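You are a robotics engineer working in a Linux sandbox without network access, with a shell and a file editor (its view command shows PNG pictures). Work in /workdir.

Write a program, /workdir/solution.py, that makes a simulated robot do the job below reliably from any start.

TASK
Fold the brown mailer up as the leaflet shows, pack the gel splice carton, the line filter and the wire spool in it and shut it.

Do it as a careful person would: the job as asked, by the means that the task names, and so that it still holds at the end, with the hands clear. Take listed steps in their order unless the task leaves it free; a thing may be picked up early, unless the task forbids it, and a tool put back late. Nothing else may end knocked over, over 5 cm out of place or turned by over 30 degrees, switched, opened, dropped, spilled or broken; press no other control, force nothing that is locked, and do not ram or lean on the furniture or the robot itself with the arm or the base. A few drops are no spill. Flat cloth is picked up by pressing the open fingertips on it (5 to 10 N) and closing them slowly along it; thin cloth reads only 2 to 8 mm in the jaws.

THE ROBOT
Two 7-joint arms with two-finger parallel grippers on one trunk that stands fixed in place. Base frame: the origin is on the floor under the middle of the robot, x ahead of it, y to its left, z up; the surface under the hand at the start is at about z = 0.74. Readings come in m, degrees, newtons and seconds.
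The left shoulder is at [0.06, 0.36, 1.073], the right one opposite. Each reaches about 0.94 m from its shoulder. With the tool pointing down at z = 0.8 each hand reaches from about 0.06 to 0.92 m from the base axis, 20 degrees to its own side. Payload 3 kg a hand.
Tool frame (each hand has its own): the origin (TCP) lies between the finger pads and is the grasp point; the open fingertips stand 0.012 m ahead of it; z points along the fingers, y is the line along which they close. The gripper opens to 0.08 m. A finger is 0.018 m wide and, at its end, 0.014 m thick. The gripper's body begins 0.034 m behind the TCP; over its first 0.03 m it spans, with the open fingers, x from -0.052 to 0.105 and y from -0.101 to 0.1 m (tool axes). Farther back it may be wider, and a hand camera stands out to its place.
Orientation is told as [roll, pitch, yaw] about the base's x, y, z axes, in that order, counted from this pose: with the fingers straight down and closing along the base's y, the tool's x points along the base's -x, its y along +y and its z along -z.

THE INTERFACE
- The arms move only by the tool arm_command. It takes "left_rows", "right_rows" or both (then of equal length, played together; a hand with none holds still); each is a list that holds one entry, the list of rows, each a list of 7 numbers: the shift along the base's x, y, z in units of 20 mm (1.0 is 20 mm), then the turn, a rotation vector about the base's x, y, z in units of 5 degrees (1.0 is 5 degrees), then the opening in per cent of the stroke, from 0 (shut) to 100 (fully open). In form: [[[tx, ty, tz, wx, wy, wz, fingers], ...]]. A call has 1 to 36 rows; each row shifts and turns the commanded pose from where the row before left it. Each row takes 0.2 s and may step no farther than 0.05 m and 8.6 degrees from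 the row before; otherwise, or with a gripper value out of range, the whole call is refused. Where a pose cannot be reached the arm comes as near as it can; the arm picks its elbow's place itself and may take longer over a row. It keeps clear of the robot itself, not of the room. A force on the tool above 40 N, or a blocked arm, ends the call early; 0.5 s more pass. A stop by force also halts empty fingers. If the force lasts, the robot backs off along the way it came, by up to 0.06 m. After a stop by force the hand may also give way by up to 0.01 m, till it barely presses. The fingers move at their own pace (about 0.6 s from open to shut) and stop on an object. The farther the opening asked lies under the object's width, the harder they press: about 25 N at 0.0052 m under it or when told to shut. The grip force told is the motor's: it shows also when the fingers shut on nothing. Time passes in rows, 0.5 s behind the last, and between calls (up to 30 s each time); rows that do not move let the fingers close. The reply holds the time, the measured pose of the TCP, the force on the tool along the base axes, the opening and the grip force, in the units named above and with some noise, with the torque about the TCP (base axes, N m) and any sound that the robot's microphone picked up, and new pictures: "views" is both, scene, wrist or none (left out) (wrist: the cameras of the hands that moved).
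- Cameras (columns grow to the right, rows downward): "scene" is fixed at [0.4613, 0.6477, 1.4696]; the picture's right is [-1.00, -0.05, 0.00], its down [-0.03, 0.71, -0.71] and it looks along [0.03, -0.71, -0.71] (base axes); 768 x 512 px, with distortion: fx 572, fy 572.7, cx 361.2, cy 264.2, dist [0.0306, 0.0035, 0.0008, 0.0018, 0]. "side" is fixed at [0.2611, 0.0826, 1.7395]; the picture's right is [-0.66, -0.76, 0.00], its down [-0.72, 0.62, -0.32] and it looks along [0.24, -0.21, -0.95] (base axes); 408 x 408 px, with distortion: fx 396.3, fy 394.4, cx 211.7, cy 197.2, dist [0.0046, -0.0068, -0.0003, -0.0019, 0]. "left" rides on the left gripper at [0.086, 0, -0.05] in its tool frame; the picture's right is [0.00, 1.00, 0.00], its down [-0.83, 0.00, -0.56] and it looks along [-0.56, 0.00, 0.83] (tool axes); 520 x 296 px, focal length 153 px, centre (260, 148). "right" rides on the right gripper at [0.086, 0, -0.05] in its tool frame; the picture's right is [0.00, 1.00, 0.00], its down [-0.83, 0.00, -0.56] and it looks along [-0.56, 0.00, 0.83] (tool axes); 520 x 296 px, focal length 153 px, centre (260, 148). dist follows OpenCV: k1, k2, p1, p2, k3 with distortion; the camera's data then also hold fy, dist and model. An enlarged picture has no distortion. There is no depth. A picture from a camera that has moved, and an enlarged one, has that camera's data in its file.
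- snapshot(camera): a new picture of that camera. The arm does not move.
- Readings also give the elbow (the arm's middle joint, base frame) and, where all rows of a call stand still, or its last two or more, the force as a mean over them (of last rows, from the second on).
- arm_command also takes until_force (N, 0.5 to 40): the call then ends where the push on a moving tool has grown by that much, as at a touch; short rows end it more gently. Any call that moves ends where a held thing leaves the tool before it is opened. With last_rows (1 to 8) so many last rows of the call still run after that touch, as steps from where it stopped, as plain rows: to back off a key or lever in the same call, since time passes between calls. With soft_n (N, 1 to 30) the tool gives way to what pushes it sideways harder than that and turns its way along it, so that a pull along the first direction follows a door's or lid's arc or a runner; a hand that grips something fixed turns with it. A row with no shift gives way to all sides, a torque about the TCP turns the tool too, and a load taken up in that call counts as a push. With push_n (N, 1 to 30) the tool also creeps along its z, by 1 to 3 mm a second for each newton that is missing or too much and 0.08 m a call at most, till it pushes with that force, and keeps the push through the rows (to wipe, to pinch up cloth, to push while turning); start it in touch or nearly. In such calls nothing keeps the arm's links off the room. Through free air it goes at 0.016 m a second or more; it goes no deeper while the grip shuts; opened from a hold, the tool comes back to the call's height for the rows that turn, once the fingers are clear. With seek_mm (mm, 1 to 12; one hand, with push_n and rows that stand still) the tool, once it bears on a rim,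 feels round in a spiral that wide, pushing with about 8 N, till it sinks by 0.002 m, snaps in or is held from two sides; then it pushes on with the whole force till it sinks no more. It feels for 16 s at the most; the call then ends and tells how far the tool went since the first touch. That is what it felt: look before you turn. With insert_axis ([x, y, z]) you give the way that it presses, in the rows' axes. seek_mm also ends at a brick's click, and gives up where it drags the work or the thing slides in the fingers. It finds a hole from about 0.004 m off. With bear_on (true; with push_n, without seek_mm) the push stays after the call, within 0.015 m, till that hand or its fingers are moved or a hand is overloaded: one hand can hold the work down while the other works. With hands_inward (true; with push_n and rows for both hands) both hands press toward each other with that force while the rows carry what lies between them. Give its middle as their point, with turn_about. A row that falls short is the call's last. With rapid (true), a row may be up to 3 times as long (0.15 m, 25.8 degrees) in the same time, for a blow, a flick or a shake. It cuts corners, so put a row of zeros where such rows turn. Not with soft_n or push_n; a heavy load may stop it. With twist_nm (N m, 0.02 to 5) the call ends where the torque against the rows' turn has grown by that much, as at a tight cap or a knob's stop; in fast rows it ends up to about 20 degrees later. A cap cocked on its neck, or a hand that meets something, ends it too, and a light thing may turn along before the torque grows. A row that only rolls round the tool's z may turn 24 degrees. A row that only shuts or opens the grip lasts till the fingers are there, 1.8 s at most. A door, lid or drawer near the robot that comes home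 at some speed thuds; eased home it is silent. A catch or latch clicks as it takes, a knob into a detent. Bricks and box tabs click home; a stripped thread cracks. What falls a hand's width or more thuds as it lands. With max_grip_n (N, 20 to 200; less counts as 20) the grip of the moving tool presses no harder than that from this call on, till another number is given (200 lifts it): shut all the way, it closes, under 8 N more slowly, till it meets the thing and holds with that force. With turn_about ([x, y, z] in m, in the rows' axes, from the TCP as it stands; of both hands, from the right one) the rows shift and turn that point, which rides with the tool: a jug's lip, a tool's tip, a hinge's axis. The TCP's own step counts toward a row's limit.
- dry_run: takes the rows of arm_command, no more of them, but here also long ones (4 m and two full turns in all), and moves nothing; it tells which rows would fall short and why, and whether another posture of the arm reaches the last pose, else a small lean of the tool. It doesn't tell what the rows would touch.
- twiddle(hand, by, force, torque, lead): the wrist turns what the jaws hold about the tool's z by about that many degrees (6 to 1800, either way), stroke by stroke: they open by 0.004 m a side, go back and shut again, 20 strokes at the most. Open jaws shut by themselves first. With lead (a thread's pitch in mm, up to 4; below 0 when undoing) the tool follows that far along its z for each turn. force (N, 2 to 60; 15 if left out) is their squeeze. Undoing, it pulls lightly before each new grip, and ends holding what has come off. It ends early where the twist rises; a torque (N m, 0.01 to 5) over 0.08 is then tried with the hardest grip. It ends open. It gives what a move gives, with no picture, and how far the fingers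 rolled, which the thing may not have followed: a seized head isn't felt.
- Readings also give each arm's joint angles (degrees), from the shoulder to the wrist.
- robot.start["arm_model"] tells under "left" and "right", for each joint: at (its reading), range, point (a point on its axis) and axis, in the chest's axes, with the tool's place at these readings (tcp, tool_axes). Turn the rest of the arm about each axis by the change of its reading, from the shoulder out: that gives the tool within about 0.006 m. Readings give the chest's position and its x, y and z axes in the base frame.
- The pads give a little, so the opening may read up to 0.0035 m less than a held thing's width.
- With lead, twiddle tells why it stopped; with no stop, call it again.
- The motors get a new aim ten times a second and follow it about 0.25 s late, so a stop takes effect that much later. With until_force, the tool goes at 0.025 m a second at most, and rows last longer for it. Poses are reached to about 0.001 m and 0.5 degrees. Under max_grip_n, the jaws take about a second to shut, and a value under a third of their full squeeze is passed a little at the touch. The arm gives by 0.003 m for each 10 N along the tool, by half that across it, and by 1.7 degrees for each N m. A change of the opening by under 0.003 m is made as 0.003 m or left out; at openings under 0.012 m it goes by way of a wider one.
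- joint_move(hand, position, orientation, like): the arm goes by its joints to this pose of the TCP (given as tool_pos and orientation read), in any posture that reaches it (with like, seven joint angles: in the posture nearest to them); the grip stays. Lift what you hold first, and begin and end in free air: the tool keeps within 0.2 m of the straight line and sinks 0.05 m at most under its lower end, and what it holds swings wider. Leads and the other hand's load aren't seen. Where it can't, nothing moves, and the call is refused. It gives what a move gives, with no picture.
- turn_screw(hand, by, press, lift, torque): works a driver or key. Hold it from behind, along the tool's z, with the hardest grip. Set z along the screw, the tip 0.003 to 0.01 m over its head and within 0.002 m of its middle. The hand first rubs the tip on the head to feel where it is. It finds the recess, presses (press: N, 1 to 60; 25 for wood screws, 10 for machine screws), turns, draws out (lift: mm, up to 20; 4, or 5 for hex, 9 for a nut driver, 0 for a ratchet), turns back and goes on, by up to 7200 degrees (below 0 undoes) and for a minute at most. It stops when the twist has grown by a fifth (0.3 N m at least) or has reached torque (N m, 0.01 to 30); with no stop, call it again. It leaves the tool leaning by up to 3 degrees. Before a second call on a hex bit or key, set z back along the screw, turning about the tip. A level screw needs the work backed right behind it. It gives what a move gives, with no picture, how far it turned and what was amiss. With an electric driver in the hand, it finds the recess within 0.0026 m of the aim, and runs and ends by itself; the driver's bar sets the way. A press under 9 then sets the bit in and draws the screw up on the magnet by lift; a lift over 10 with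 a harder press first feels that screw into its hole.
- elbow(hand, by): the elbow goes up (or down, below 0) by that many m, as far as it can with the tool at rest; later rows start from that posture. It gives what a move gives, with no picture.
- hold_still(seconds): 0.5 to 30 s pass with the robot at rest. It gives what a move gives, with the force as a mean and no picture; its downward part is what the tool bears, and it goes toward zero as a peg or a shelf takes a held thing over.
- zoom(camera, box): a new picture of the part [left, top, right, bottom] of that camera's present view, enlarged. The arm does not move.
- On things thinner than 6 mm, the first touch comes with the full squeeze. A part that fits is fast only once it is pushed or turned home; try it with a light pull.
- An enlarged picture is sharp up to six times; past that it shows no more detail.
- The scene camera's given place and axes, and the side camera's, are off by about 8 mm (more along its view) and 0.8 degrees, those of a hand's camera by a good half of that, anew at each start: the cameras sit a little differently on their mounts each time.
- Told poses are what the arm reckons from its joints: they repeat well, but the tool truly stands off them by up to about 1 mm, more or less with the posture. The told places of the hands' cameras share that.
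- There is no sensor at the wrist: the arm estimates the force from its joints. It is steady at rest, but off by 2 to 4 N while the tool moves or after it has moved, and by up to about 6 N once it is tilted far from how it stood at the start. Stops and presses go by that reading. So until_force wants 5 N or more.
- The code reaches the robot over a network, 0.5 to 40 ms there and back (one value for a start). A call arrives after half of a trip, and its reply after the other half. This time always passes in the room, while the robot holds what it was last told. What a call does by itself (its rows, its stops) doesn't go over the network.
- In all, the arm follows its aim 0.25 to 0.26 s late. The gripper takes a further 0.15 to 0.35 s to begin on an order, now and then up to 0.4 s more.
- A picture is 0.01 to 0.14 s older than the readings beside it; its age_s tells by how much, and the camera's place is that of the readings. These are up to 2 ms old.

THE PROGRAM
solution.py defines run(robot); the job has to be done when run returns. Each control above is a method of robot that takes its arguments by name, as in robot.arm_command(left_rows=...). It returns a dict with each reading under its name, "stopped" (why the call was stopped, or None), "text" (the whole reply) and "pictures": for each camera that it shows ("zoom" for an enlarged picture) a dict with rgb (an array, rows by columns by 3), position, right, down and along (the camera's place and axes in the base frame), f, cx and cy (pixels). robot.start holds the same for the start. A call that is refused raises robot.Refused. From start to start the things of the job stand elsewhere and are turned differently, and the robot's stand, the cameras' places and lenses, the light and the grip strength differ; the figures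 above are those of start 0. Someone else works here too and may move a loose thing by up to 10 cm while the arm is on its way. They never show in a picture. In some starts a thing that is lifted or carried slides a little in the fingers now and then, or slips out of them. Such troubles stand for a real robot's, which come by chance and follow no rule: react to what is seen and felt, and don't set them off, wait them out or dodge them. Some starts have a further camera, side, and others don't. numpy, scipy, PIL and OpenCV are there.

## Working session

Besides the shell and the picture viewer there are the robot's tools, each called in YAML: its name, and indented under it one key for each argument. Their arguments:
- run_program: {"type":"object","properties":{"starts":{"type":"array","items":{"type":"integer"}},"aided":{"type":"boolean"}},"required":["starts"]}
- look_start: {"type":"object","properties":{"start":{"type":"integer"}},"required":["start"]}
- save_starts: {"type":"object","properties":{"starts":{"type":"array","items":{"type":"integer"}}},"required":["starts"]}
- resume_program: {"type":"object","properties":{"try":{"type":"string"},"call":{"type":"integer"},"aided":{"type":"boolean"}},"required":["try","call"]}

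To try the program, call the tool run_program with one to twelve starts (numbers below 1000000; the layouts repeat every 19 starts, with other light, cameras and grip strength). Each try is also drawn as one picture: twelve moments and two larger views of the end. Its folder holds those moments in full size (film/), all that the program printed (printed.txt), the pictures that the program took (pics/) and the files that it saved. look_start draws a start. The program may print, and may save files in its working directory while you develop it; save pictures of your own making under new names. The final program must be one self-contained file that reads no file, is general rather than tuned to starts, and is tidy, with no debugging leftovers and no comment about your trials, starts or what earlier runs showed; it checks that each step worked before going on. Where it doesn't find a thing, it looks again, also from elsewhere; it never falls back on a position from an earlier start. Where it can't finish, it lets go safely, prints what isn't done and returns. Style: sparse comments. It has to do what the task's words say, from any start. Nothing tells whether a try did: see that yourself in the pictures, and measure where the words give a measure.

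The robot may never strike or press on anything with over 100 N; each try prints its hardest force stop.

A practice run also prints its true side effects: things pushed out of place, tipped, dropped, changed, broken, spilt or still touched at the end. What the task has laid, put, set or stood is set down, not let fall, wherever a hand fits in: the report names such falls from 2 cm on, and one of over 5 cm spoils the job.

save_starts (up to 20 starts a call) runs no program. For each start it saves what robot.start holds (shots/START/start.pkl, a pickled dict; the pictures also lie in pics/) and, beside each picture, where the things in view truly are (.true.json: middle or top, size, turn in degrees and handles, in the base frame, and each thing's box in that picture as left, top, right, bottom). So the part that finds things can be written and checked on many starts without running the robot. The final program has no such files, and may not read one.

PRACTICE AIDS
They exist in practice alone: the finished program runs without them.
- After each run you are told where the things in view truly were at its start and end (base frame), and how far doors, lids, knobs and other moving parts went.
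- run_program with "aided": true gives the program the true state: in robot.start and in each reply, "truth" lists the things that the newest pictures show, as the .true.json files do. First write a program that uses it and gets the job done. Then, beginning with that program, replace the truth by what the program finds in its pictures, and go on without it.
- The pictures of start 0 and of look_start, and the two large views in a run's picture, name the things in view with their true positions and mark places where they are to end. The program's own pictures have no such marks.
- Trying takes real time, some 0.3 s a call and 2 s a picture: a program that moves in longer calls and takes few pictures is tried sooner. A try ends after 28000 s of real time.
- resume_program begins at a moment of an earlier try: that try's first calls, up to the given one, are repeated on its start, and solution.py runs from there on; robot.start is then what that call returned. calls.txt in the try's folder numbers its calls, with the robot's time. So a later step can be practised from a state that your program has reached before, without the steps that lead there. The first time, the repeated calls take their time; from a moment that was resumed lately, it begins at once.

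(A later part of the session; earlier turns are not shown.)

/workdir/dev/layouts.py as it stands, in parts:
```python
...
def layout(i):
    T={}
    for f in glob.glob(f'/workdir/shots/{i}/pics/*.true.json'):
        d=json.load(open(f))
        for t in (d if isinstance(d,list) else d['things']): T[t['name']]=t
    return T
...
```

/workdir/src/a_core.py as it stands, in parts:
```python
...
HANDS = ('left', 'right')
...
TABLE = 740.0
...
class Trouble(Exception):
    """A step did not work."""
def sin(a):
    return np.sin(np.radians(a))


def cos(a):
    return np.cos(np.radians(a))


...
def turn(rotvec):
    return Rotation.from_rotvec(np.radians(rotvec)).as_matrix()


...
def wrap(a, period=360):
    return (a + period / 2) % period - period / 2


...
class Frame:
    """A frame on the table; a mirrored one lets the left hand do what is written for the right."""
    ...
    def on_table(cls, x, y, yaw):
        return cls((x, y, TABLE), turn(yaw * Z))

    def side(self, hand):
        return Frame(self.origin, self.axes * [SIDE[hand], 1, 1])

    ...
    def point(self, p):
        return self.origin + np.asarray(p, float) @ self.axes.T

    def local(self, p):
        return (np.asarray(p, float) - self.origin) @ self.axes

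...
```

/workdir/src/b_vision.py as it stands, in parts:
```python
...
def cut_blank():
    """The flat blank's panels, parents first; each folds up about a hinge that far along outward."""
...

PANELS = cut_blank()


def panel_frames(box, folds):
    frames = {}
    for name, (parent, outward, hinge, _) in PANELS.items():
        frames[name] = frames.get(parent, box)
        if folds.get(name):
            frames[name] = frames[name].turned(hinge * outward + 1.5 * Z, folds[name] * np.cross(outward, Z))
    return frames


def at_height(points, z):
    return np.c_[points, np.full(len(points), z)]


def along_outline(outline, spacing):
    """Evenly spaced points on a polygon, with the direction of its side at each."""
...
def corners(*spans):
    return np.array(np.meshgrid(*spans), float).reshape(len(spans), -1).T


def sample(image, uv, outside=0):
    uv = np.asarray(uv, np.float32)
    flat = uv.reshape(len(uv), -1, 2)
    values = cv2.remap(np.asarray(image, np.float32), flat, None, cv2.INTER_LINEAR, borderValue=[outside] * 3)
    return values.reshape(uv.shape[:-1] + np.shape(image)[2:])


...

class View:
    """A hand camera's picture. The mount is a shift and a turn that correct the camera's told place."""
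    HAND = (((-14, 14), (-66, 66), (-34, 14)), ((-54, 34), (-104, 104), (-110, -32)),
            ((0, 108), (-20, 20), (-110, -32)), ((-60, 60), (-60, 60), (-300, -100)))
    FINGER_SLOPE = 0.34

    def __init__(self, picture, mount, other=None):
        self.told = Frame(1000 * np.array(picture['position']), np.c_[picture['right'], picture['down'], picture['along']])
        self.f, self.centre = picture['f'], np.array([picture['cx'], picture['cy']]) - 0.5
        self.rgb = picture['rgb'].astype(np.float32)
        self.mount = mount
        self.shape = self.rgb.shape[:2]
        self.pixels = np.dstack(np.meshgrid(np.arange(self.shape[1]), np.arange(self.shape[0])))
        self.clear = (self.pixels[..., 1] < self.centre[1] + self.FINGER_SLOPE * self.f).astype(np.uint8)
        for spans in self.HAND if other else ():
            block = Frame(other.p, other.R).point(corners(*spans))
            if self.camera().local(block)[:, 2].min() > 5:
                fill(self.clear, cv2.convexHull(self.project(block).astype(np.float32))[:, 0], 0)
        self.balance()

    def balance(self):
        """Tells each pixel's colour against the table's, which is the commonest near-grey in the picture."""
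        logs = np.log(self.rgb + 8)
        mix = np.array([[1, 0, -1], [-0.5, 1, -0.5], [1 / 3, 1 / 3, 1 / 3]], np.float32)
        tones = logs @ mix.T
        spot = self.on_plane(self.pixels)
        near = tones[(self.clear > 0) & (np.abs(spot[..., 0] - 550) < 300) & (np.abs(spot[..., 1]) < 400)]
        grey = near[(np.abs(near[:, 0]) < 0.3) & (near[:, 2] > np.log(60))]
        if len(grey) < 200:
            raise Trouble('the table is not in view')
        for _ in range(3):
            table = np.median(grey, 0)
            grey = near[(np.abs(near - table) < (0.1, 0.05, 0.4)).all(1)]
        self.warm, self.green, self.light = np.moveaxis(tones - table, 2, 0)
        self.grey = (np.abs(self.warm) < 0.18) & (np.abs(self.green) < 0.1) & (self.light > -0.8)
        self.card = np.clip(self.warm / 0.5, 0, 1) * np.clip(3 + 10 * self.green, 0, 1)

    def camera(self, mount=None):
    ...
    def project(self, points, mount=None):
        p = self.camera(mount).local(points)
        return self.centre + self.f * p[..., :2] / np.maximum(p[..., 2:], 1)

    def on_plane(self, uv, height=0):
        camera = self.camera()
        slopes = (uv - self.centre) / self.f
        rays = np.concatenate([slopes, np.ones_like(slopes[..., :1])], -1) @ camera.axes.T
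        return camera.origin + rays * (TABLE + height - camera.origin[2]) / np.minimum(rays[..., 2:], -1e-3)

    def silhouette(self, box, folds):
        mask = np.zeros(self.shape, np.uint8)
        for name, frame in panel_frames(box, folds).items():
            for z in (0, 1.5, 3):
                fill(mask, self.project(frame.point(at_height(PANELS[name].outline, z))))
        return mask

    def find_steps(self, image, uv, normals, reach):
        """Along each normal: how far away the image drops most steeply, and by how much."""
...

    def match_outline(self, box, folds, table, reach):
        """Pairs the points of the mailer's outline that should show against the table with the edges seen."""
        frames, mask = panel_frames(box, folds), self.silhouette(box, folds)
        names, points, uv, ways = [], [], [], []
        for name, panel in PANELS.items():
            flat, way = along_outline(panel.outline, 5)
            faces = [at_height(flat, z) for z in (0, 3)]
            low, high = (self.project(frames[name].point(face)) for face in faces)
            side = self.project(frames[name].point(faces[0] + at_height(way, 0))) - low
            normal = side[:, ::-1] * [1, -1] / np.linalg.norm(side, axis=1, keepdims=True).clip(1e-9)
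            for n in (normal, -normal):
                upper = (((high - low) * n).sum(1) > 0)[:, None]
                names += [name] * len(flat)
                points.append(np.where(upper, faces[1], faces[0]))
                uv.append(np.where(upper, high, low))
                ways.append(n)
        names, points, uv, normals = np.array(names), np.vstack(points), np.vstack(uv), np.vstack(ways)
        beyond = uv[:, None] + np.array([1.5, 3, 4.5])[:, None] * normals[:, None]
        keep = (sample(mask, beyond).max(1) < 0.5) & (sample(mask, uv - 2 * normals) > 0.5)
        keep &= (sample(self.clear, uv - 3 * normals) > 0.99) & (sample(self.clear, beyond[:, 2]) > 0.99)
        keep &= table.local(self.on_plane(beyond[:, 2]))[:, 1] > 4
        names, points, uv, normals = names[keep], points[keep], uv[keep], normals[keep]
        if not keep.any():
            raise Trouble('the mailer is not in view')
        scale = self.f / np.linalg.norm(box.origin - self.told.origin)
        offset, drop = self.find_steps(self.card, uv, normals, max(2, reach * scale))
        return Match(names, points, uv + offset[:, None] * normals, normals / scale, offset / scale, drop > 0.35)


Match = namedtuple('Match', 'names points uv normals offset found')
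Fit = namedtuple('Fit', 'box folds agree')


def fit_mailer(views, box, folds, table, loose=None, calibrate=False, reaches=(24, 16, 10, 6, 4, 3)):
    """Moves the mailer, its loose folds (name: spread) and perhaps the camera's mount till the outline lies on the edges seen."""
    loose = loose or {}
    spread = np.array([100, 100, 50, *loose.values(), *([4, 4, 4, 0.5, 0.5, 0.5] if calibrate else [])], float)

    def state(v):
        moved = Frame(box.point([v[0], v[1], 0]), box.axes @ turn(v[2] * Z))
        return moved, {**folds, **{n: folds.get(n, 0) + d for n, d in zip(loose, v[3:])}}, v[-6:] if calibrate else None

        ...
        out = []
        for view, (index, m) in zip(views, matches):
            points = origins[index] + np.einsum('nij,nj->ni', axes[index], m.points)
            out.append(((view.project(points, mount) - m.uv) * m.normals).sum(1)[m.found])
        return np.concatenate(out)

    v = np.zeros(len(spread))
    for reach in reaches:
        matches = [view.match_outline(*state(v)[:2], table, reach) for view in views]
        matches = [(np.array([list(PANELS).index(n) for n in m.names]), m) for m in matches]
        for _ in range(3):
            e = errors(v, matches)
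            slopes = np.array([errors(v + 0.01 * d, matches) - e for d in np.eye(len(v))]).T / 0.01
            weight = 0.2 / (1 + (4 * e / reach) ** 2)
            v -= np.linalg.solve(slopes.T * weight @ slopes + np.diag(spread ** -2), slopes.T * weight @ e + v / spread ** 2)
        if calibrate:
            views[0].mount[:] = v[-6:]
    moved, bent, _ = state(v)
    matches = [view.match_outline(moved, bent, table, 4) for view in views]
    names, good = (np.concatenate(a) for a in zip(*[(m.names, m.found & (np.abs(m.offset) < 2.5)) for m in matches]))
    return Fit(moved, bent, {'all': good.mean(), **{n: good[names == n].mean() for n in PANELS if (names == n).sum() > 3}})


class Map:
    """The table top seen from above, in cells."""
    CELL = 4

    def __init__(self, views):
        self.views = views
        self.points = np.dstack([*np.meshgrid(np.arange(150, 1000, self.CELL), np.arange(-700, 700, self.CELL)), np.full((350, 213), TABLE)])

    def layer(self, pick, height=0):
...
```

View /workdir/out/s.png

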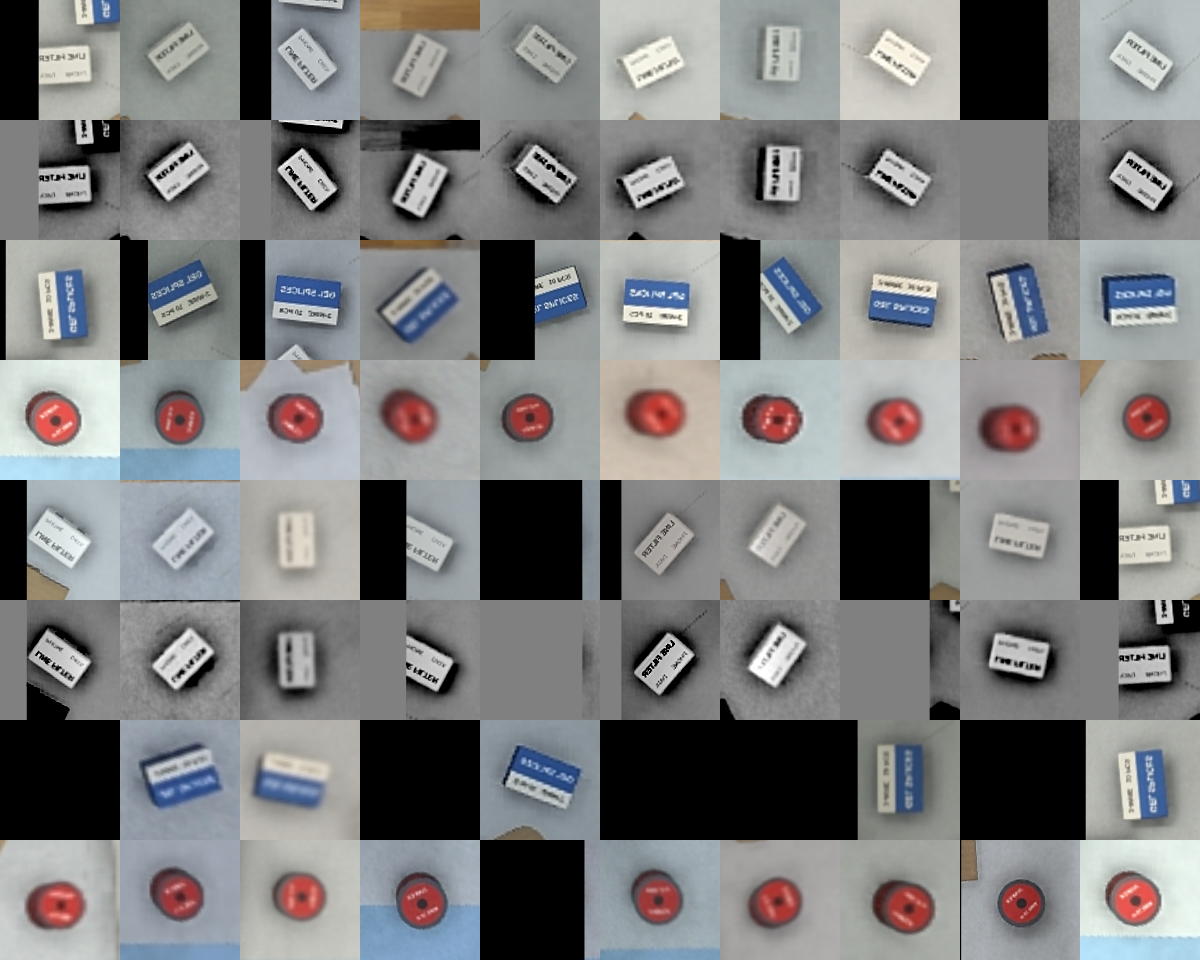

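```bash
cd /workdir; python3 - <<'E'
s=open('src/b_vision.py').read()
s=s[:s.index("class Map:")]
s=s.replace("""PANELS = cut_blank()
""","""PANELS = cut_blank()
BLANK_MIDDLE = np.array([0, 43.0, 0])
Table = namedtuple('Table', 'frame left right')
Match = namedtuple('Match', 'names points uv normals offset found')
Fit = namedtuple('Fit', 'box folds agree')
Part = namedtuple('Part', 'name length width height tint')
CARTON = Part('gel splice carton', 66, 44, 17, 'blue')
FILTER = Part('line filter', 56, 36, 18, 'white')
SPOOL = Part('wire spool', 50, 50, 17, 'red')
PARTS = (CARTON, FILTER, SPOOL)
""")
s=s.replace("""Match = namedtuple('Match', 'names points uv normals offset found')
Fit = namedtuple('Fit', 'box folds agree')


def fit_mailer""","def fit_mailer")
s=s.replace("""        self.warm, self.green, self.light = np.moveaxis(tones - table, 2, 0)
        self.grey = (np.abs(self.warm) < 0.18) & (np.abs(self.green) < 0.1) & (self.light > -0.8)
        self.card = np.clip(self.warm / 0.5, 0, 1) * np.clip(3 + 10 * self.green, 0, 1)
""","""        self.tones = tones - table
        warm, green, light = np.moveaxis(self.tones, 2, 0)
        self.grey = (np.abs(warm) < 0.18) & (np.abs(green) < 0.1) & (light > -0.8)
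        self.card = np.clip(warm / 0.5, 0, 1) * np.clip(3 + 10 * green, 0, 1)
        size = (int(160 * self.f / (self.told.origin[2] - TABLE)) | 1,) * 2
        bare = (self.grey & (self.clear > 0)).astype(np.float32)
        around = cv2.blur(light * bare, size) / (cv2.blur(bare, size) + 0.01)
        self.tints = {'red': (green < -0.3) & (warm > 0.3), 'blue': warm < -0.8,
                      'white': (np.abs(warm) < 0.25) & (light > around + 0.08)}

    def keep_to(self, table):
        \"\"\"Leaves out what is not seen against the table: the floor is as brown as the card.\"\"\"
        x, y, _ = np.moveaxis(table.frame.local(self.on_plane(self.pixels)), 2, 0)
        self.clear &= (y > 3) & (x < table.right - 3) & (x > table.left - 70)
        return self
""")
s=s.replace("def match_outline(self, box, folds, table, reach)","def match_outline(self, box, folds, reach)").replace("        keep &= table.local(self.on_plane(beyond[:, 2]))[:, 1] > 4\n","")
s=s.replace("def fit_mailer(views, box, folds, table, loose","def fit_mailer(views, box, folds, loose").replace("*state(v)[:2], table, reach","*state(v)[:2], reach").replace("moved, bent, table, 4","moved, bent, 4")
s=s.replace("reaches=(24, 16, 10, 6, 4, 3)","reaches=(20, 14, 9, 6, 4, 3)")
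s+='''def seen(views, images, points):
    """The mean of the views' images at these points; 0 where none of them sees the point."""
    total = count = 0
    for view, image in zip(views, images):
        value, clear = np.moveaxis(sample(np.dstack([image, view.clear]), view.project(points)), -1, 0)
        total, count = total + value * (clear > 0.99), count + (clear > 0.99)
    return total / np.maximum(count, 1)


def scan(score, centre, radius, step, yaws):
    """The best frame, and its score, among a grid of places and turns."""
    places = centre + at_height(corners(*[np.arange(-radius, radius + 1, step)] * 2), 0)
    scores = np.array([score(places[:, None], turn(yaw * Z)) for yaw in yaws])
    i, j = np.unravel_index(scores.argmax(), scores.shape)
    return Frame(places[j], turn(yaws[i] * Z)), scores[i, j]


def find_table(views):
    """The bare table top: a frame on its front edge with y away from the robot, and its two ends."""
    cells = np.dstack(np.broadcast_arrays(*np.meshgrid(np.arange(150, 900, 4), np.arange(-700, 700, 4)), TABLE))
    grey = (seen(views, [v.grey for v in views], cells) > 0.6).astype(np.uint8)
    grey = cv2.morphologyEx(grey, cv2.MORPH_OPEN, np.ones((5, 5)))
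    rows = np.flatnonzero(grey.any(1))
    if len(rows) < 60:
        raise Trouble('the table is not in view')
    x, y, _ = cells[rows, grey[rows].argmax(1)].T
    lines = corners(np.arange(150, 550, 2), np.arange(-0.3, 0.3, 0.005))
    a, b = lines[(np.abs(x - lines[:, :1] - lines[:, 1:] * y) < 4).sum(1).argmax()]
    frame = fit_edge(views, Frame.on_table(a, 0, -90 - np.degrees(np.arctan(b))))
    x, y, _ = frame.local(cells[grey > 0]).T
    count, bins = np.histogram(x[(y > 10) & (y < 330)], np.arange(-700, 700, 8))
    return Table(frame, *bins[np.flatnonzero(count > 0.3 * count.max())[[0, -1]] + (0, 1)])


def fit_edge(views, frame):
    line = at_height(corners(np.arange(-450, 450, 5), [0]), 0)
    for reach in (4, 2):
        found = []
        for view in views:
            uv, inner = (view.project(frame.point(line + d)) for d in (0, Y))
            normals = (uv - inner) / np.linalg.norm(uv - inner, axis=1, keepdims=True).clip(1e-9)
            offset, drop = view.find_steps(view.grey, uv, normals, reach)
            keep = (drop > 0.7) & (sample(view.clear, uv + 5 * normals) * sample(view.clear, uv - 5 * normals) > 0.99)
            found.append(frame.local(view.on_plane(uv + offset[:, None] * normals))[keep])
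        x, y, _ = np.vstack(found).T
        if len(x) < 20 or np.ptp(x) < 300:
            break
        a, b = least_squares(lambda v: v[0] + v[1] * x - y, (0, 0), loss='cauchy').x
        frame = Frame(frame.point(a * Y), frame.axes @ turn(np.degrees(np.arctan(b)) * Z))
    return frame


def search_mailer(views, guess, folds, radius, swing):
    """Roughly where the mailer, so folded, covers the brown in the views and leaves the rest free."""
    inside, outside = [], []
    for name, frame in panel_frames(guess, folds).items():
        outline = PANELS[name].outline
        points, ways = along_outline(outline, 40)
        out = 12 * ways[:, ::-1] * [1, -1] * np.sign(cv2.contourArea(outline.astype(np.float32), True))
        inside.append(frame.point(at_height(points - out, 1.5)))
        outside.append(frame.point(at_height(points + out, 1.5)))
    inside, outside = np.vstack(inside), np.vstack(outside)
    if folds:
        rim = sample(views[0].silhouette(guess, folds), views[0].project(outside)) == 0
    else:
        rim = np.array([not covered(guess.local(p)) for p in outside])
    points = guess.local(np.vstack([inside[rim], outside[rim]])) - BLANK_MIDDLE
    votes = [np.sign(view.card - 0.45) for view in views]

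    def score(places, R):
        return seen(views, votes, places + points @ R.T) @ np.repeat([1, -1], rim.sum())

    middle, _ = scan(score, guess.point(BLANK_MIDDLE), radius, 14, guess.yaw + np.arange(-swing, swing + 1, 7.5))
    middle, _ = scan(score, middle.origin, 16, 4, middle.yaw + np.arange(-8, 9, 2))
    return Frame(middle.point(-BLANK_MIDDLE), middle.axes)


def covered(point):
    return any(cv2.pointPolygonTest(p.outline.astype(np.float32), tuple(point[:2]), False) >= 0 for p in PANELS.values())


def top_outline(part, grow=0):
    if part is SPOOL:
        angles = np.arange(0, 360, 15)
        return at_height((part.width / 2 + grow) * np.c_[cos(angles), sin(angles)], part.height)
    points, ways = along_outline(corners((-0.5, 0.5), (-0.5, 0.5))[[0, 2, 3, 1]] * [part.length, part.width], 7)
    return at_height(points + grow * ways[:, ::-1] * [1, -1], part.height)


def find_part(views, part, allowed, centre, radius):
    """The frame under a part's middle, x along its length; None where it is not seen."""
    images = [view.tints[part.tint] for view in views]
    disc = at_height(corners(*[np.arange(-15, 16, 6)] * 2), part.height)
    ring = top_outline(SPOOL, 25)

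    def blob(places, _):
        return (seen(views, images, places + disc).mean(1) - seen(views, images, places + ring).mean(1)) * allowed(places[:, 0])

    rough, share = scan(blob, centre, radius, 5, [0])
    if share < 0.3:
        return None
    view = max(views, key=lambda v: (sample(v.clear, v.project(rough.point(ring))).mean().round(1),
                                     -np.linalg.norm(v.told.origin - rough.origin)))
    inner, outer = top_outline(part, -1.5), top_outline(part, 1.5)

    def outline(places, R):
        a, b = (sample(view.tones, view.project(places + points @ R.T)) for points in (inner, outer))
        edges = np.linalg.norm(a - b, axis=2).clip(0, 0.25).mean(1) / 0.25
        return edges + 0.3 * sample(view.tints[part.tint], view.project(places + 0.7 * inner * [1, 1, 1 / 0.7] @ R.T)).mean(1)

    turns = part is not SPOOL
    place, _ = scan(outline, rough.origin, 20, 2, np.arange(0, 180 * turns + 1, 5))
    place, _ = scan(outline, place.origin, 3, 0.75, place.yaw + np.arange(-5 * turns, 5 * turns + 1))
    return place
'''
open('src/b_vision.py','w').write(s)
s=open('src/a_core.py').read()
s=s.replace("""    def side(self, hand):""","""    @property
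    def yaw(self):
        return np.degrees(np.arctan2(self.axes[1, 0], self.axes[0, 0]))

    def side(self, hand):""")
open('src/a_core.py','w').write(s)
E
cat > dev/v.py <<'E'
import pickle,sys,time,glob
exec(open('src/a_core.py').read()); exec(compile(open('src/b_vision.py').read(),'b_vision','exec'))
np.set_printoptions(precision=1,suppress=True,linewidth=170)
sys.path.insert(0,'dev'); from layouts import layout
def draw(view,box,folds,s=2):
    im=cv2.resize((view.rgb*(0.6+0.4*view.clear[...,None]))[...,::-1].astype('u1'),None,fx=s,fy=s,interpolation=cv2.INTER_CUBIC); m=view.match_outline(box,folds,5)
    sc=np.linalg.norm(m.normals,axis=1)[:,None]**2
    for uv,n,o,f in zip(m.uv,m.normals/sc,m.offset,m.found):
        p=(uv-o*n+.5)*s-.5; cv2.circle(im,tuple(int(round(a*8)) for a in p),8,(0,255,0) if f and abs(o)<1 else (0,255,255) if f and abs(o)<2.5 else (0,0,255),-1,shift=3)
    return cv2.rotate(im,cv2.ROTATE_180)
E
cat > dev/t1.py <<'E'
exec(open('dev/v.py').read())
for d in sys.argv[1:]:
    o=pickle.load(open(f'runs/{d}/survey.pkl','rb')); M={h:np.zeros(6) for h in HANDS}; t=time.time()
    V=[View(p,M[h]) for h,p,_,_ in o]; T={t['name']:t for x in o for t in x[3]}; m=T['brown mailer']
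    table=find_table(V[:2]); [v.keep_to(table) for v in V]
    b=search_mailer(V[:2],Frame(table.frame.point(((table.left+table.right)/2,180,0)),table.frame.axes),{},210,180); print(d,table.frame.origin,table[1:],'blank',b.origin,b.yaw,'true',m['centre'],m['yaw'],time.time()-t)
    for h in HANDS:
        W=[v for v,x in zip(V,o) if x[0]==h]
        f=fit_mailer(W,b,{},calibrate=True); print(h,f.box.origin,f.box.yaw,M[h],f.agree['all'],time.time()-t)
    for p in PARTS:
        c=np.array(T[p.name]['centre'])*1000
        for W in (V[:2],*[[v] for v in V[2:]]):
            f=find_part(W,p,lambda q:table.frame.local(q)[:,1]<440,table.frame.point((0,220,0)),450)
            print('  ',f and (f.origin-c)[:2],f and round(wrap(f.yaw-T[p.name]['yaw'],180)),end='')
        print('',p.name,time.time()-t)
for i in range(19):
    s=pickle.load(open(f'shots/{i}/start.pkl','rb')); T=layout(i); print(i,end=' ')
    for p,h in zip(PARTS,('right','right','left')):
        v=View(s['pictures'][h],np.zeros(6)); c=np.array(T[p.name]['centre'])*1000; c[2]=740
        vis=sample(v.clear,v.project(c+top_outline(p,3))).mean()
        f=find_part([v],p,lambda q:1,c+[31,-22,0],100)
        print('   %.1f'%vis,f and (f.origin-c)[:2],f and round(wrap(f.yaw-T[p.name]['yaw'],180)),end='')
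    print()
E
python3 dev/t1.py 046_start2 046_start16
```

```text
046_start2 [391.8  -0.  740. ] (np.int64(-332), np.int64(404)) blank [684.5  -6.7 740. ] 76.77472526301685 true [0.677, -0.007, 0.741] 77.0 0.38891100883483887
left [677.6  -7.3 740. ] 77.18539336877235 [ 3.5  1.3  1.4 -0.1 -0.2 -0.4] 0.9830065359477124 0.5297086238861084
right [678.6  -7.2 740. ] 77.445229588755 [ 1.7 -1.4 -4.6  0.1 -0.2 -0.5] 0.9836065573770492 0.670729398727417
   [ 2.8 -0.4] 0   None None   None None   [ 2.5 -0.6] 0   None None gel splice carton 1.1187708377838135
   [1.8 0.9] 1   [-1.   1.9] -1   [157.8 425.1] 20   [2.  1.9] 2   [3.8 0.1] -1 line filter 1.6292200088500977
   [ 1.  -0.1] -37   [-0.5 -0.9] -37   [ 2.8 -0.9] -37   [ 0.8 -0.9] -37   [ 1.  -1.6] -37 wire spool 1.9596240520477295
046_start16 [231.5  -0.  740. ] (np.int64(-428), np.int64(308)) blank [373.7 146.2 740. ] -97.3244569698164 true [0.371, 0.151, 0.741] -97.0 0.3318164348602295
left [369.6 150.3 740. ] -97.81570566325357 [ 0.2  2.3 -1.9  0.  -0.3  0.1] 0.9640371229698376 0.4741337299346924
right [369.9 149.4 740. ] -97.41557066531695 [ 2.4  0.5  4.3 -0.   0.   0.2] 0.980722891566265 0.6153712272644043
   None None   [-3.7 -1.1] 0   None None   [-1.2 -1.3] -1   None None gel splice carton 1.0585505962371826
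   [-1.7 -3.3] 1   [ 52.3 114.7] 40   [-3.2 -1.3] -1   [-188.7 -104.1] -24   [-6.7  4.9] -1 line filter 1.5630736351013184
   [ 0.5 -3.3] -66   [-12.5 -11.3] -66   [-1.2 -0.8] -66   [ 0.3 -2.3] -66   [ 0.3 -3.6] -66 wire spool 1.8999135494232178
0    1.0 [2.8 4.8] 0   0.7 [1.8 4.2] -2   1.0 [-6.2  0.8] 35
1    1.0 [ 0.5 -8.2] 0   1.0 [-2.8 -9.2] 1   1.0 [-0.2  0. ] 80
2    1.0 [ 5.5 -0.8] -1   1.0 [ 7.  -1.2] 0   1.0 [-2. -2.] -37
3    1.0 None None   1.0 [-0.8  5. ] -1   1.0 [-11.   -4.8] -77
4    0.5 [10.8 -3.8] -2   1.0 [ 5.  -6.2] 1   1.0 [-12.2  -2.8] 13
5    1.0 [-4.  1.] 0   1.0 [-8.   1.2] 0   1.0 [-5.  -7.8] -53
6    0.7 [ 6.8 -5. ] 1   1.0 [ 1. -7.] -2   1.0 [-1.2  0. ] 74
7    1.0 [ 2.2 -0.8] 1   1.0 [-1. -3.] 0   1.0 [-5.  1.] -51
8    1.0 None None   0.0 None None   1.0 [-11.    8.8] -78
9    1.0 [1.2 1.8] -2   1.0 [0.8 0.2] 1   1.0 [ 6.  -2.8] 34
10    0.0 None None   1.0 [-1. -2.] 0   1.0 [1.  5.8] -7
11    1.0 None None   1.0 [ 2.  -1.2] 0   1.0 [-0.2 -2.5] 26
12    1.0 None None   1.0 [-4.  0.] 0   1.0 [ 1.8 -3.2] 86
13    0.0 None None   0.7 [2. 3.] 2   1.0 [2.2 3. ] 27
14    1.0 [ 3.8 -3. ] 1   0.0 None None   0.0 None None
15    0.0 None None   1.0 [3.  2.8] 0   1.0 [-1.8  0. ] 2
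16    0.0 None None   1.0 [-3.2 -5.2] 0   1.0 [-5.2  2.2] -66
17    1.0 [ 0.  -2.5] -1   0.0 [ 66. -77.] -16   1.0 [10.   9.5] -34
18    0.0 None None   1.0 [-1.2 -4.8] 1   1.0 [1. 3.] 44
```

```bash
cd /workdir; cat > dev/t5.py <<'E'
exec(open('dev/v.py').read()); np.set_printoptions(precision=2)
for i in range(19):
    s=pickle.load(open(f'shots/{i}/start.pkl','rb')); T=layout(i); print(i,end=' ')
    v=View(s['pictures']['right'],np.zeros(6)); t=T[CARTON.name]; F=Frame.on_table(t['centre'][0]*1000,t['centre'][1]*1000,t['yaw'])
    g=at_height(corners(np.arange(-30,31,2),np.arange(-20,21,2)),17); a=sample(v.tones,v.project(F.point(g))); print('carton',np.percentile(a[:,0],[20,40]),a[a[:,0]<np.percentile(a[:,0],40)].mean(0),end=' ')
    v=View(s['pictures']['left'],np.zeros(6)); m=v.tones[(v.tones[...,0]<-0.2)&(v.tones[...,2]>-.4)]; print('mat',np.median(m,0),end=' ')
    t=T[SPOOL.name]; a=sample(v.tones,v.project(np.array(t['centre'])*1000+top_outline(SPOOL,-13)-8*Z)); print('spool',np.median(a,0),'card',np.median(v.tones[(v.card>.5)&(v.clear>0)&(v.on_plane(v.pixels)[...,1]>-100)&(v.on_plane(v.pixels)[...,1]<200)],0))
E
python3 dev/t5.py
```

```text
0 carton [-0.85 -0.5 ] [-0.79 -0.04 -0.57] mat [-0.28  0.02  0.05] spool [ 0.91 -0.41 -0.46] card [ 0.43  0.05 -0.39]
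1 carton [-0.78 -0.24] [-0.69 -0.04 -0.47] mat [-0.3   0.02  0.04] spool [ 0.8  -0.36 -0.44] card [ 0.43  0.04 -0.38]
2 carton [-0.87 -0.65] [-0.86 -0.04 -0.58] mat [-0.3   0.02 -0.02] spool [ 0.79 -0.37 -0.41] card [ 0.43  0.04 -0.35]
3 carton [-0.67 -0.4 ] [-0.65 -0.05 -0.47] mat [-0.29  0.02 -0.08] spool [ 0.86 -0.38 -0.55] card [ 0.43  0.04 -0.53]
4 carton [-0.89 -0.28] [-0.77 -0.03 -0.47] mat [-0.32  0.02 -0.01] spool [ 0.69 -0.33 -0.59] card [ 0.43  0.04 -0.4 ]
5 carton [-0.83 -0.6 ] [-0.8  -0.04 -0.58] mat [-0.29  0.02  0.07] spool [ 0.9 -0.4 -0.5] card [ 0.44  0.04 -0.4 ]
6 carton [-0.77 -0.32] [-0.72 -0.03 -0.48] mat [-0.29  0.02  0.08] spool [ 0.92 -0.41 -0.41] card [ 0.43  0.04 -0.32]
7 carton [-0.85 -0.75] [-0.83 -0.04 -0.7 ] mat [-0.29  0.02  0.07] spool [ 0.81 -0.37 -0.32] card [ 0.43  0.04 -0.31]
8 carton [-0.78 -0.66] [-0.78 -0.06 -0.6 ] mat [-0.28  0.02  0.08] spool [ 0.7  -0.31 -0.46] card [ 0.44  0.04 -0.34]
9 carton [-0.87 -0.76] [-0.86 -0.03 -0.65] mat [-0.28  0.02  0.  ] spool [ 0.81 -0.37 -0.65] card [ 0.45  0.04 -0.42]
10 carton [0. 0.] [nan nan nan] mat [-0.28  0.02  0.08] spool [ 0.91 -0.42 -0.47] card [ 0.43  0.04 -0.31]
11 carton [-0.75 -0.55] [-0.74 -0.04 -0.61] mat [-0.31  0.02 -0.04] spool [ 0.87 -0.42 -0.54] card [ 0.43  0.03 -0.43]
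12 carton [-0.56 -0.41] [-0.59 -0.05 -0.43] mat [-0.28  0.02  0.02] spool [ 0.75 -0.34 -0.33] card [ 0.44  0.04 -0.35]
13 carton [0. 0.] [nan nan nan] mat [-0.3   0.02  0.02] spool [ 0.99 -0.46 -0.58] card [ 0.43  0.04 -0.39]
14 carton [-0.92 -0.67] [-0.88 -0.03 -0.61] mat [-0.32  0.02  0.03] spool [0. 0. 0.] card [ 0.43  0.03 -0.41]
15 carton [0. 0.] [nan nan nan] mat [-0.3   0.02  0.  ] spool [ 0.84 -0.39 -0.39] card [ 0.43  0.04 -0.39]
16 carton [0. 0.] [nan nan nan] mat [-0.31  0.02 -0.07] spool [ 0.78 -0.37 -0.41] card [ 0.43  0.04 -0.34]
17 carton [-0.82 -0.56] [-0.78 -0.05 -0.63] mat [-0.31  0.02  0.04] spool [ 0.71 -0.33 -0.52] card [ 0.44  0.04 -0.39]
18 carton [0. 0.] [nan nan nan] mat [-0.3   0.02  0.  ] spool [ 1.13 -0.52 -0.78] card [ 0.43  0.04 -0.31]/workdir/dev/t5.py:5: RuntimeWarning: Mean of empty slice.
  g=at_height(corners(np.arange(-30,31,2),np.arange(-20,21,2)),17); a=sample(v.tones,v.project(F.point(g))); print('carton',np.percentile(a[:,0],[20,40]),a[a[:,0]<np.percentile(a[:,0],40)].mean(0),end=' ')
numpy/_core/_methods.py:136: RuntimeWarning: invalid value encountered in divide
  ret = um.true_divide(
```

```bash
cd /workdir; python3 - <<'E'
s=open('src/b_vision.py').read()
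s=s.replace("np.clip(warm / 0.5, 0, 1) * np.clip(3 + 10 * green, 0, 1)","np.clip(warm / 0.45, 0, 1) * np.clip(2 + 10 * green, 0, 1)")
s=s.replace("'red': (green < -0.3) & (warm > 0.3), 'blue': warm < -0.8,","'red': (green < -0.2) & (warm > 0.45), 'blue': (warm < -0.42) & (light < -0.2),")
s=s.replace("    place, _ = scan(outline, place.origin, 3,","    place, fit = scan(outline, place.origin, 3,").replace("    return place\n","    place.q=(round(share,2),round(fit,2))\n    return place\n")
s=s.replace("        self.tones = tones - table\n","        self.tones = tones - table; self.table=table\n")
open('src/b_vision.py','w').write(s)
s=open('dev/t1.py').read().replace("f and round(wrap(f.yaw-T[p.name]['yaw'],180))","f and '%d/%.2f/%.2f'%(wrap(f.yaw-T[p.name]['yaw'],180),*f.q)").replace("    table=find_table","    print([(v.table*100).round().tolist() for v in V]); table=find_table")
open('dev/t1.py','w').write(s)
E
python3 dev/t1.py 046_start2 046_start16
```

```text
[[-6.0, -0.0, 527.0], [-10.0, 0.0, 508.0], [-6.0, 0.0, 516.0], [-7.0, -0.0, 519.0], [-10.0, 0.0, 510.0], [-9.0, 0.0, 508.0]]
046_start2 [391.8  -0.  740. ] (np.int64(-332), np.int64(404)) blank [684.5 -10.7 740. ] 76.77472526301685 true [0.677, -0.007, 0.741] 77.0 0.4011189937591553
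left [677.6  -7.3 740. ] 77.1847594124742 [ 3.5  1.3  1.4 -0.1 -0.2 -0.4] 0.984313725490196 0.5464935302734375
right [678.6  -7.2 740. ] 77.44455705913987 [ 1.7 -1.4 -4.6  0.1 -0.2 -0.5] 0.9848675914249685 0.690448522567749
   [ 2.8 -0.6] 0/0.58/1.16   None None   None None   [ 3.3 -0.6] -1/0.54/1.16   None None gel splice carton 1.1449315547943115
   [1.8 0.9] 1/0.71/1.21   [-1.   1.9] -1/0.71/0.77   [157.8 425.1] 20/0.71/0.66   [2.  1.9] 2/0.74/1.24   [3.8 0.1] -1/0.74/0.87 line filter 1.6647794246673584
   [-1.5 -0.1] -37/0.92/1.29   [-0.2 -0.9] -37/0.88/1.30   [ 2.8 -0.9] -37/0.83/1.29   [ 0.3 -1.6] -37/0.86/1.30   [ 1.  -1.6] -37/0.83/1.30 wire spool 1.9992101192474365
[[3.0, 1.0, 515.0], [1.0, 1.0, 507.0], [3.0, 1.0, 497.0], [2.0, 0.0, 514.0], [0.0, 1.0, 506.0], [1.0, 1.0, 504.0]]
046_start16 [231.5  -0.  740. ] (np.int64(-428), np.int64(308)) blank [373.7 150.2 740. ] -97.3244569698164 true [0.371, 0.151, 0.741] -97.0 0.33573079109191895
left [369.6 150.3 740. ] -97.80502670617919 [ 0.1  2.3 -1.9  0.  -0.2  0.1] 0.962877030162413 0.47862744331359863
right [369.9 149.4 740. ] -97.41700175684916 [ 2.4  0.5  4.3 -0.   0.   0.2] 0.9855421686746988 0.6199147701263428
   [-2.  -2.3] 0/0.53/1.15   [-3.7 -0.3] 0/0.71/1.11   None None   [-5.5 15.2] 3/0.73/1.03   None None gel splice carton 1.1319124698638916
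   [-1.7 -3.3] 1/0.70/1.03   [ 52.3 114.7] 40/0.92/0.62   [-3.2 -2.1] 0/0.51/0.73   [-188.7 -104.1] -24/0.36/0.88   [-6.7  4.9] 0/0.62/0.73 line filter 1.6479556560516357
   [-2.5 -5.3] -66/0.95/1.28   [-1.2 -2.1] -66/0.62/1.21   [-3.5 -1.6] -66/0.85/1.27   [-2.  -3.1] -66/0.95/1.30   [ 0.3 -3.6] -66/0.94/1.28 wire spool 1.9920668601989746
0    1.0 [2.8 3.2] -1/0.69/1.15   0.7 [1.8 4.2] -2/0.86/1.05   1.0 [-6.  1.] 35/0.87/1.29
1    1.0 [ 0.2 -8. ] -1/0.67/1.06   1.0 [-2.8 -9.2] 1/0.72/1.16   1.0 [-1.8 -3.2] 80/0.86/1.30
2    1.0 [ 6.  -0.2] 1/0.68/1.16   1.0 [ 7.  -1.2] 0/0.83/1.27   1.0 [-1.2 -1.2] -37/0.92/1.28
3    1.0 [0.8 6. ] 1/0.60/1.13   1.0 [-0.8  5. ] 0/0.73/1.26   1.0 [-11.   -4.8] -77/0.96/1.28
4    0.5 [ 9. -3.] -2/0.68/0.79   1.0 [ 5.  -6.2] 1/0.71/1.17   1.0 [-12.2  -2.8] 13/0.90/1.30
5    1.0 [-4.2  1.2] -1/0.67/1.16   1.0 [-8.   1.2] 0/0.74/1.15   1.0 [-5.2 -7.8] -53/0.99/1.28
6    0.7 [ 6.8 -5. ] 1/0.68/1.02   1.0 [ 1. -7.] -2/0.78/1.10   1.0 [-1.2  0. ] 74/0.90/1.27
7    1.0 [2. 0.] 1/0.74/1.15   1.0 [-1. -3.] 0/0.69/1.13   1.0 [-5.2  1. ] -51/0.91/1.29
8    1.0 [0.8 4.8] 0/0.64/1.15   0.0 None None   1.0 [-11.    8.8] -78/0.99/1.26
9    1.0 [2.5 1. ] 0/0.76/1.14   1.0 [0.8 0.2] 1/0.71/1.26   1.0 [ 6.  -2.8] 34/0.93/1.30
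10    0.0 None None   1.0 [-1. -2.] 0/0.76/1.24   1.0 [1.  5.8] -7/0.93/1.26
11    1.0 [ 3.2 -0.5] 2/0.61/1.12   1.0 [ 2.  -1.2] 0/0.74/1.26   1.0 [-0.2 -2.5] 26/0.93/1.27
12    1.0 [-8.  -0.8] 3/0.61/0.86   1.0 [-4.  0.] 0/0.77/0.93   1.0 [-1.8 -4. ] 86/0.93/1.28
13    0.0 None None   0.7 [2. 3.] 2/0.79/0.93   1.0 [1.8 2.8] 27/0.89/1.30
14    1.0 [ 1.2 -3.8] -2/0.68/1.15   0.0 None None   0.0 None None
15    0.0 None None   1.0 [3.  2.8] 0/0.80/1.25   1.0 [-1.2  0. ] 2/0.87/1.28
16    0.0 None None   1.0 [-3.2 -5.2] 0/0.84/1.25   1.0 [-5.2  3. ] -66/0.92/1.29
17    1.0 [ 0. -2.] -1/0.66/1.15   0.0 [ 66. -77.] -16/0.45/1.05   1.0 [10.8  9.8] -34/0.97/1.30
18    0.0 None None   1.0 [-1.2 -4.8] 1/0.72/1.26   1.0 [1. 3.] 44/0.86/1.28
```

```bash
cd /workdir; python3 - <<'E'
s=open('src/b_vision.py').read()
s=s.replace("Part = namedtuple('Part', 'name length width height tint')","Part = namedtuple('Part', 'name length width height tint stripes')")
s=s.replace("17, 'blue')","17, 'blue', (('blue', -11), ('white', 19)))").replace("18, 'white')","18, 'white', (('white', -15), ('white', 15)))").replace("17, 'red')","17, 'red', (('red', -9), ('red', 9)))")
s=s.replace('''class View:
    """A hand camera's picture. The mount is a shift and a turn that correct the camera's told place."""''','''class Eye:
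    """What is learnt of a hand camera: the shift and turn that correct its told place, and how it shows the table."""

    def __init__(self):
        self.mount, self.table = np.zeros(6), None


class View:
    """A hand camera's picture, less what the fingers and the other hand hide."""''')
s=s.replace("def __init__(self, picture, mount, other=None)","def __init__(self, picture, eye, other=None)").replace("        self.mount = mount\n","        self.mount = eye.mount\n").replace("self.balance()","self.balance(eye)").replace("def balance(self)","def balance(self, eye)")
a=s.index("        spot = self.on_plane(self.pixels)"); b=s.index("        warm, green, light =")
s=s[:a]+'''        spot = self.on_plane(self.pixels)
        near = tones[(self.clear > 0) & (np.abs(spot[..., 0] - 580) < 300) & (np.abs(spot[..., 1]) < 400)]
        if eye.table is None:
            eye.table = np.median(near[(np.abs(near[:, 0]) < 0.3) & (near[:, 2] > np.log(60))], 0)
        table = eye.table
        for _ in range(3):
            grey = near[(np.abs(near - table) < (0.1, 0.05, 0.4)).all(1)]
            table = np.median(grey, 0) if len(grey) > 3000 else table
        self.tones = tones - table
'''+s[b:]
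a=s.index("def find_part(")
s=s[:a]+'''def shows(view, part, places, R):
    """The share of the part's colours that is seen on its top, if it lies so."""
    lines = [(tint, at_height(corners(np.linspace(-0.3, 0.3, 9) * part.length * (0.7 if part is SPOOL else 1), [y]), part.height))
             for tint, y in part.stripes]
    return np.mean([sample(view.tints[tint], view.project(places + line @ R.T)).mean(-1) for tint, line in lines], 0)


def find_part(views, part, allowed, centre, radius):
    """The frame under a part's middle, x along its length; None where it is not seen."""
    images = [view.tints[part.tint] for view in views]
    disc = at_height(corners(*[np.arange(-15, 16, 6)] * 2), part.height)
    ring = top_outline(SPOOL, 25)

    def blob(places, _):
        return (seen(views, images, places + disc).mean(1) - seen(views, images, places + ring).mean(1)) * allowed(places[:, 0])

    rough, share = scan(blob, centre, radius, 5, [0])
    if share < 0.3:
        return None
    view = max(views, key=lambda v: (sample(v.clear, v.project(rough.point(ring))).mean().round(1),
                                     -np.linalg.norm(v.told.origin - rough.origin)))
    blur = max(1.5, 1.5 * np.linalg.norm(view.told.origin - rough.origin) / view.f)
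    inner, outer = top_outline(part, -blur), top_outline(part, blur)

    def outline(places, R):
        a, b = (sample(view.tones, view.project(places + points @ R.T)) for points in (inner, outer))
        step = (a - b)[..., 2] if part is FILTER else np.linalg.norm(a - b, axis=2)
        return np.minimum(step / 0.25, 1).mean(1) + 0.4 * shows(view, part, places, R)

    turns = {CARTON: 360, FILTER: 180, SPOOL: 0}[part]
    place, _ = scan(outline, rough.origin, 20, 2, np.arange(0, turns + 1, 5))
    place, fit = scan(outline, place.origin, 3, 0.75, place.yaw + (np.arange(-5, 6) if turns else np.zeros(1)))
    place.q=(round(share,2),round(fit,2))
    return place
'''
open('src/b_vision.py','w').write(s)
s=open('dev/t1.py').read().replace("M={h:np.zeros(6) for h in HANDS}","M={h:Eye() for h in HANDS}").replace("M[h],f.agree","M[h].mount,f.agree").replace("np.zeros(6)","Eye()").replace("print([(v.table*100).round().tolist() for v in V]); ","")
open('dev/t1.py','w').write(s)
E
python3 dev/t1.py 046_start2 046_start16
```

```text
046_start2 [391.8  -0.  740. ] (np.int64(-332), np.int64(404)) blank [684.5 -10.7 740. ] 76.77472526301685 true [0.677, -0.007, 0.741] 77.0 0.4427940845489502
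left [677.6  -7.3 740. ] 77.1849221753411 [ 3.5  1.3  1.4 -0.1 -0.2 -0.4] 0.984313725490196 0.6000707149505615
right [678.6  -7.2 740. ] 77.44476216258509 [ 1.7 -1.4 -4.6  0.1 -0.2 -0.5] 0.9848675914249685 0.754647970199585
   [ 5.  -1.1] 0/0.58/1.36   None None   None None   [ 5.5 -1.9] 0/0.54/1.39   None None gel splice carton 1.328681230545044
   [-7.5 18.1] -1/0.71/0.68   [12.5 18.6] 87/0.71/0.72   [141.8 427.1] 30/0.70/0.37   [ 0.  24.6] -11/0.74/0.79   [16.  17.4] -70/0.74/0.71 line filter 1.8626210689544678
   [-0.2 -4.9] -37/0.92/1.39   [2.5 2.6] -37/0.88/1.39   [2.8 0.4] -37/0.83/1.37   [1.3 1.1] -37/0.86/1.40   [ 4.5 -5.6] -37/0.83/1.40 wire spool 2.26404070854187
046_start16 [231.5  -0.  740. ] (np.int64(-428), np.int64(308)) blank [373.7 150.2 740. ] -97.3244569698164 true [0.371, 0.151, 0.741] -97.0 0.37886476516723633
left [369.6 150.3 740. ] -97.80502943309246 [ 0.1  2.3 -1.9  0.  -0.2  0.1] 0.962877030162413 0.5406653881072998
right [369.9 149.4 740. ] -97.41701277695242 [ 2.4  0.5  4.3 -0.   0.   0.2] 0.9855421686746988 0.7047929763793945
   [-2.5 -1.6] 0/0.53/1.37   [-4.5 -0.3] -1/0.71/1.37   None None   [-6.2 11.9] -8/0.73/1.24   None None gel splice carton 1.4117803573608398
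   [-11.2 -22.6] 6/0.70/0.53   [ 67.5 102.4] 74/0.92/0.46   [-6.7 30.4] 43/0.51/0.59   [-199.5 -116.1] -5/0.36/0.68   [-12.2  14.2] 77/0.62/0.61 line filter 1.9684789180755615
   [-1.5 -9.6] -66/0.95/1.40   [3.3 0.2] -66/0.62/1.40   [-6.  -1.6] -66/0.85/1.39   [ 0.8 -4.3] -66/0.95/1.40   [-0.5 -8.3] -66/0.94/1.40 wire spool 2.358665704727173
0    1.0 [4. 2.] 0/0.69/1.40   0.7 [ 7.8 10.2] -1/0.86/0.75   1.0 [-2.   2.2] 35/0.87/1.38
1    1.0 [-0.8 -9.2] -2/0.67/1.33   1.0 [ -3.2 -10. ] 80/0.72/0.66   1.0 [-1.   0.2] 80/0.86/1.40
2    1.0 [ 6.8 -2.2] -2/0.68/1.40   1.0 [14.  -0.8] 3/0.83/0.82   1.0 [-6.  0.] -37/0.92/1.40
3    1.0 [1.2 7.5] -1/0.60/1.39   1.0 [ 2.  14.2] -1/0.73/0.73   1.0 [-13.   -9.5] -77/0.96/1.40
4    0.5 [19. -5.] -1/0.68/1.08   1.0 [6.5 1.5] -3/0.71/0.73   1.0 [-13.5  -4.8] 13/0.90/1.40
5    1.0 [-4.2  0. ] 0/0.67/1.40   1.0 [-8.   3.2] 81/0.74/0.62   1.0 [ -9.5 -11. ] -53/0.99/1.40
6    0.7 [ 8.  -4.5] 0/0.68/1.30   1.0 [-7.8  1. ] 2/0.78/0.59   1.0 [-8.8 -2.8] 74/0.90/1.40
7    1.0 [-0.2  0. ] 0/0.74/1.40   1.0 [-19.   9.] 6/0.69/0.55   1.0 [-7.5 -1. ] -51/0.91/1.40
8    1.0 [0.5 3. ] 1/0.64/1.37   0.0 None None   1.0 [-12.5   4. ] -78/0.99/1.40
9    1.0 [3.8 1. ] 1/0.76/1.37   1.0 [0.8 9. ] 0/0.71/0.80   1.0 [ 5.  -4.8] 34/0.93/1.40
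10    0.0 None None   1.0 [-2.2 -9.2] -3/0.76/0.82   1.0 [-5.  3.] -7/0.93/1.40
11    1.0 [ 6.  -0.8] 1/0.61/1.37   1.0 [ 4. -2.] 79/0.74/0.75   1.0 [-1. -2.] 26/0.93/1.40
12    1.0 [-6.5  0.8] 1/0.61/1.29   1.0 [-2.8 -0.8] 87/0.77/0.52   1.0 [-1.8 -6. ] 86/0.93/1.40
13    0.0 None None   0.7 [12.  1.] 7/0.79/0.65   1.0 [1. 5.] 27/0.89/1.40
14    1.0 [ 3.5 -4.2] 0/0.68/1.38   0.0 None None   0.0 None None
15    0.0 None None   1.0 [12.2  3.2] -2/0.80/0.80   1.0 [-5.5 -4.8] 2/0.87/1.40
16    0.0 None None   1.0 [-8.  -4.8] -89/0.84/0.67   1.0 [-2. -1.] -66/0.92/1.40
17    1.0 [1.2 0. ] 0/0.66/1.38   0.0 [ 86. -91.] -23/0.45/0.77   1.0 [8.2 4. ] -34/0.97/1.40
18    0.0 None None   1.0 [2.8 3.2] 2/0.72/0.73   1.0 [-0.5  2.5] 44/0.86/1.40
```

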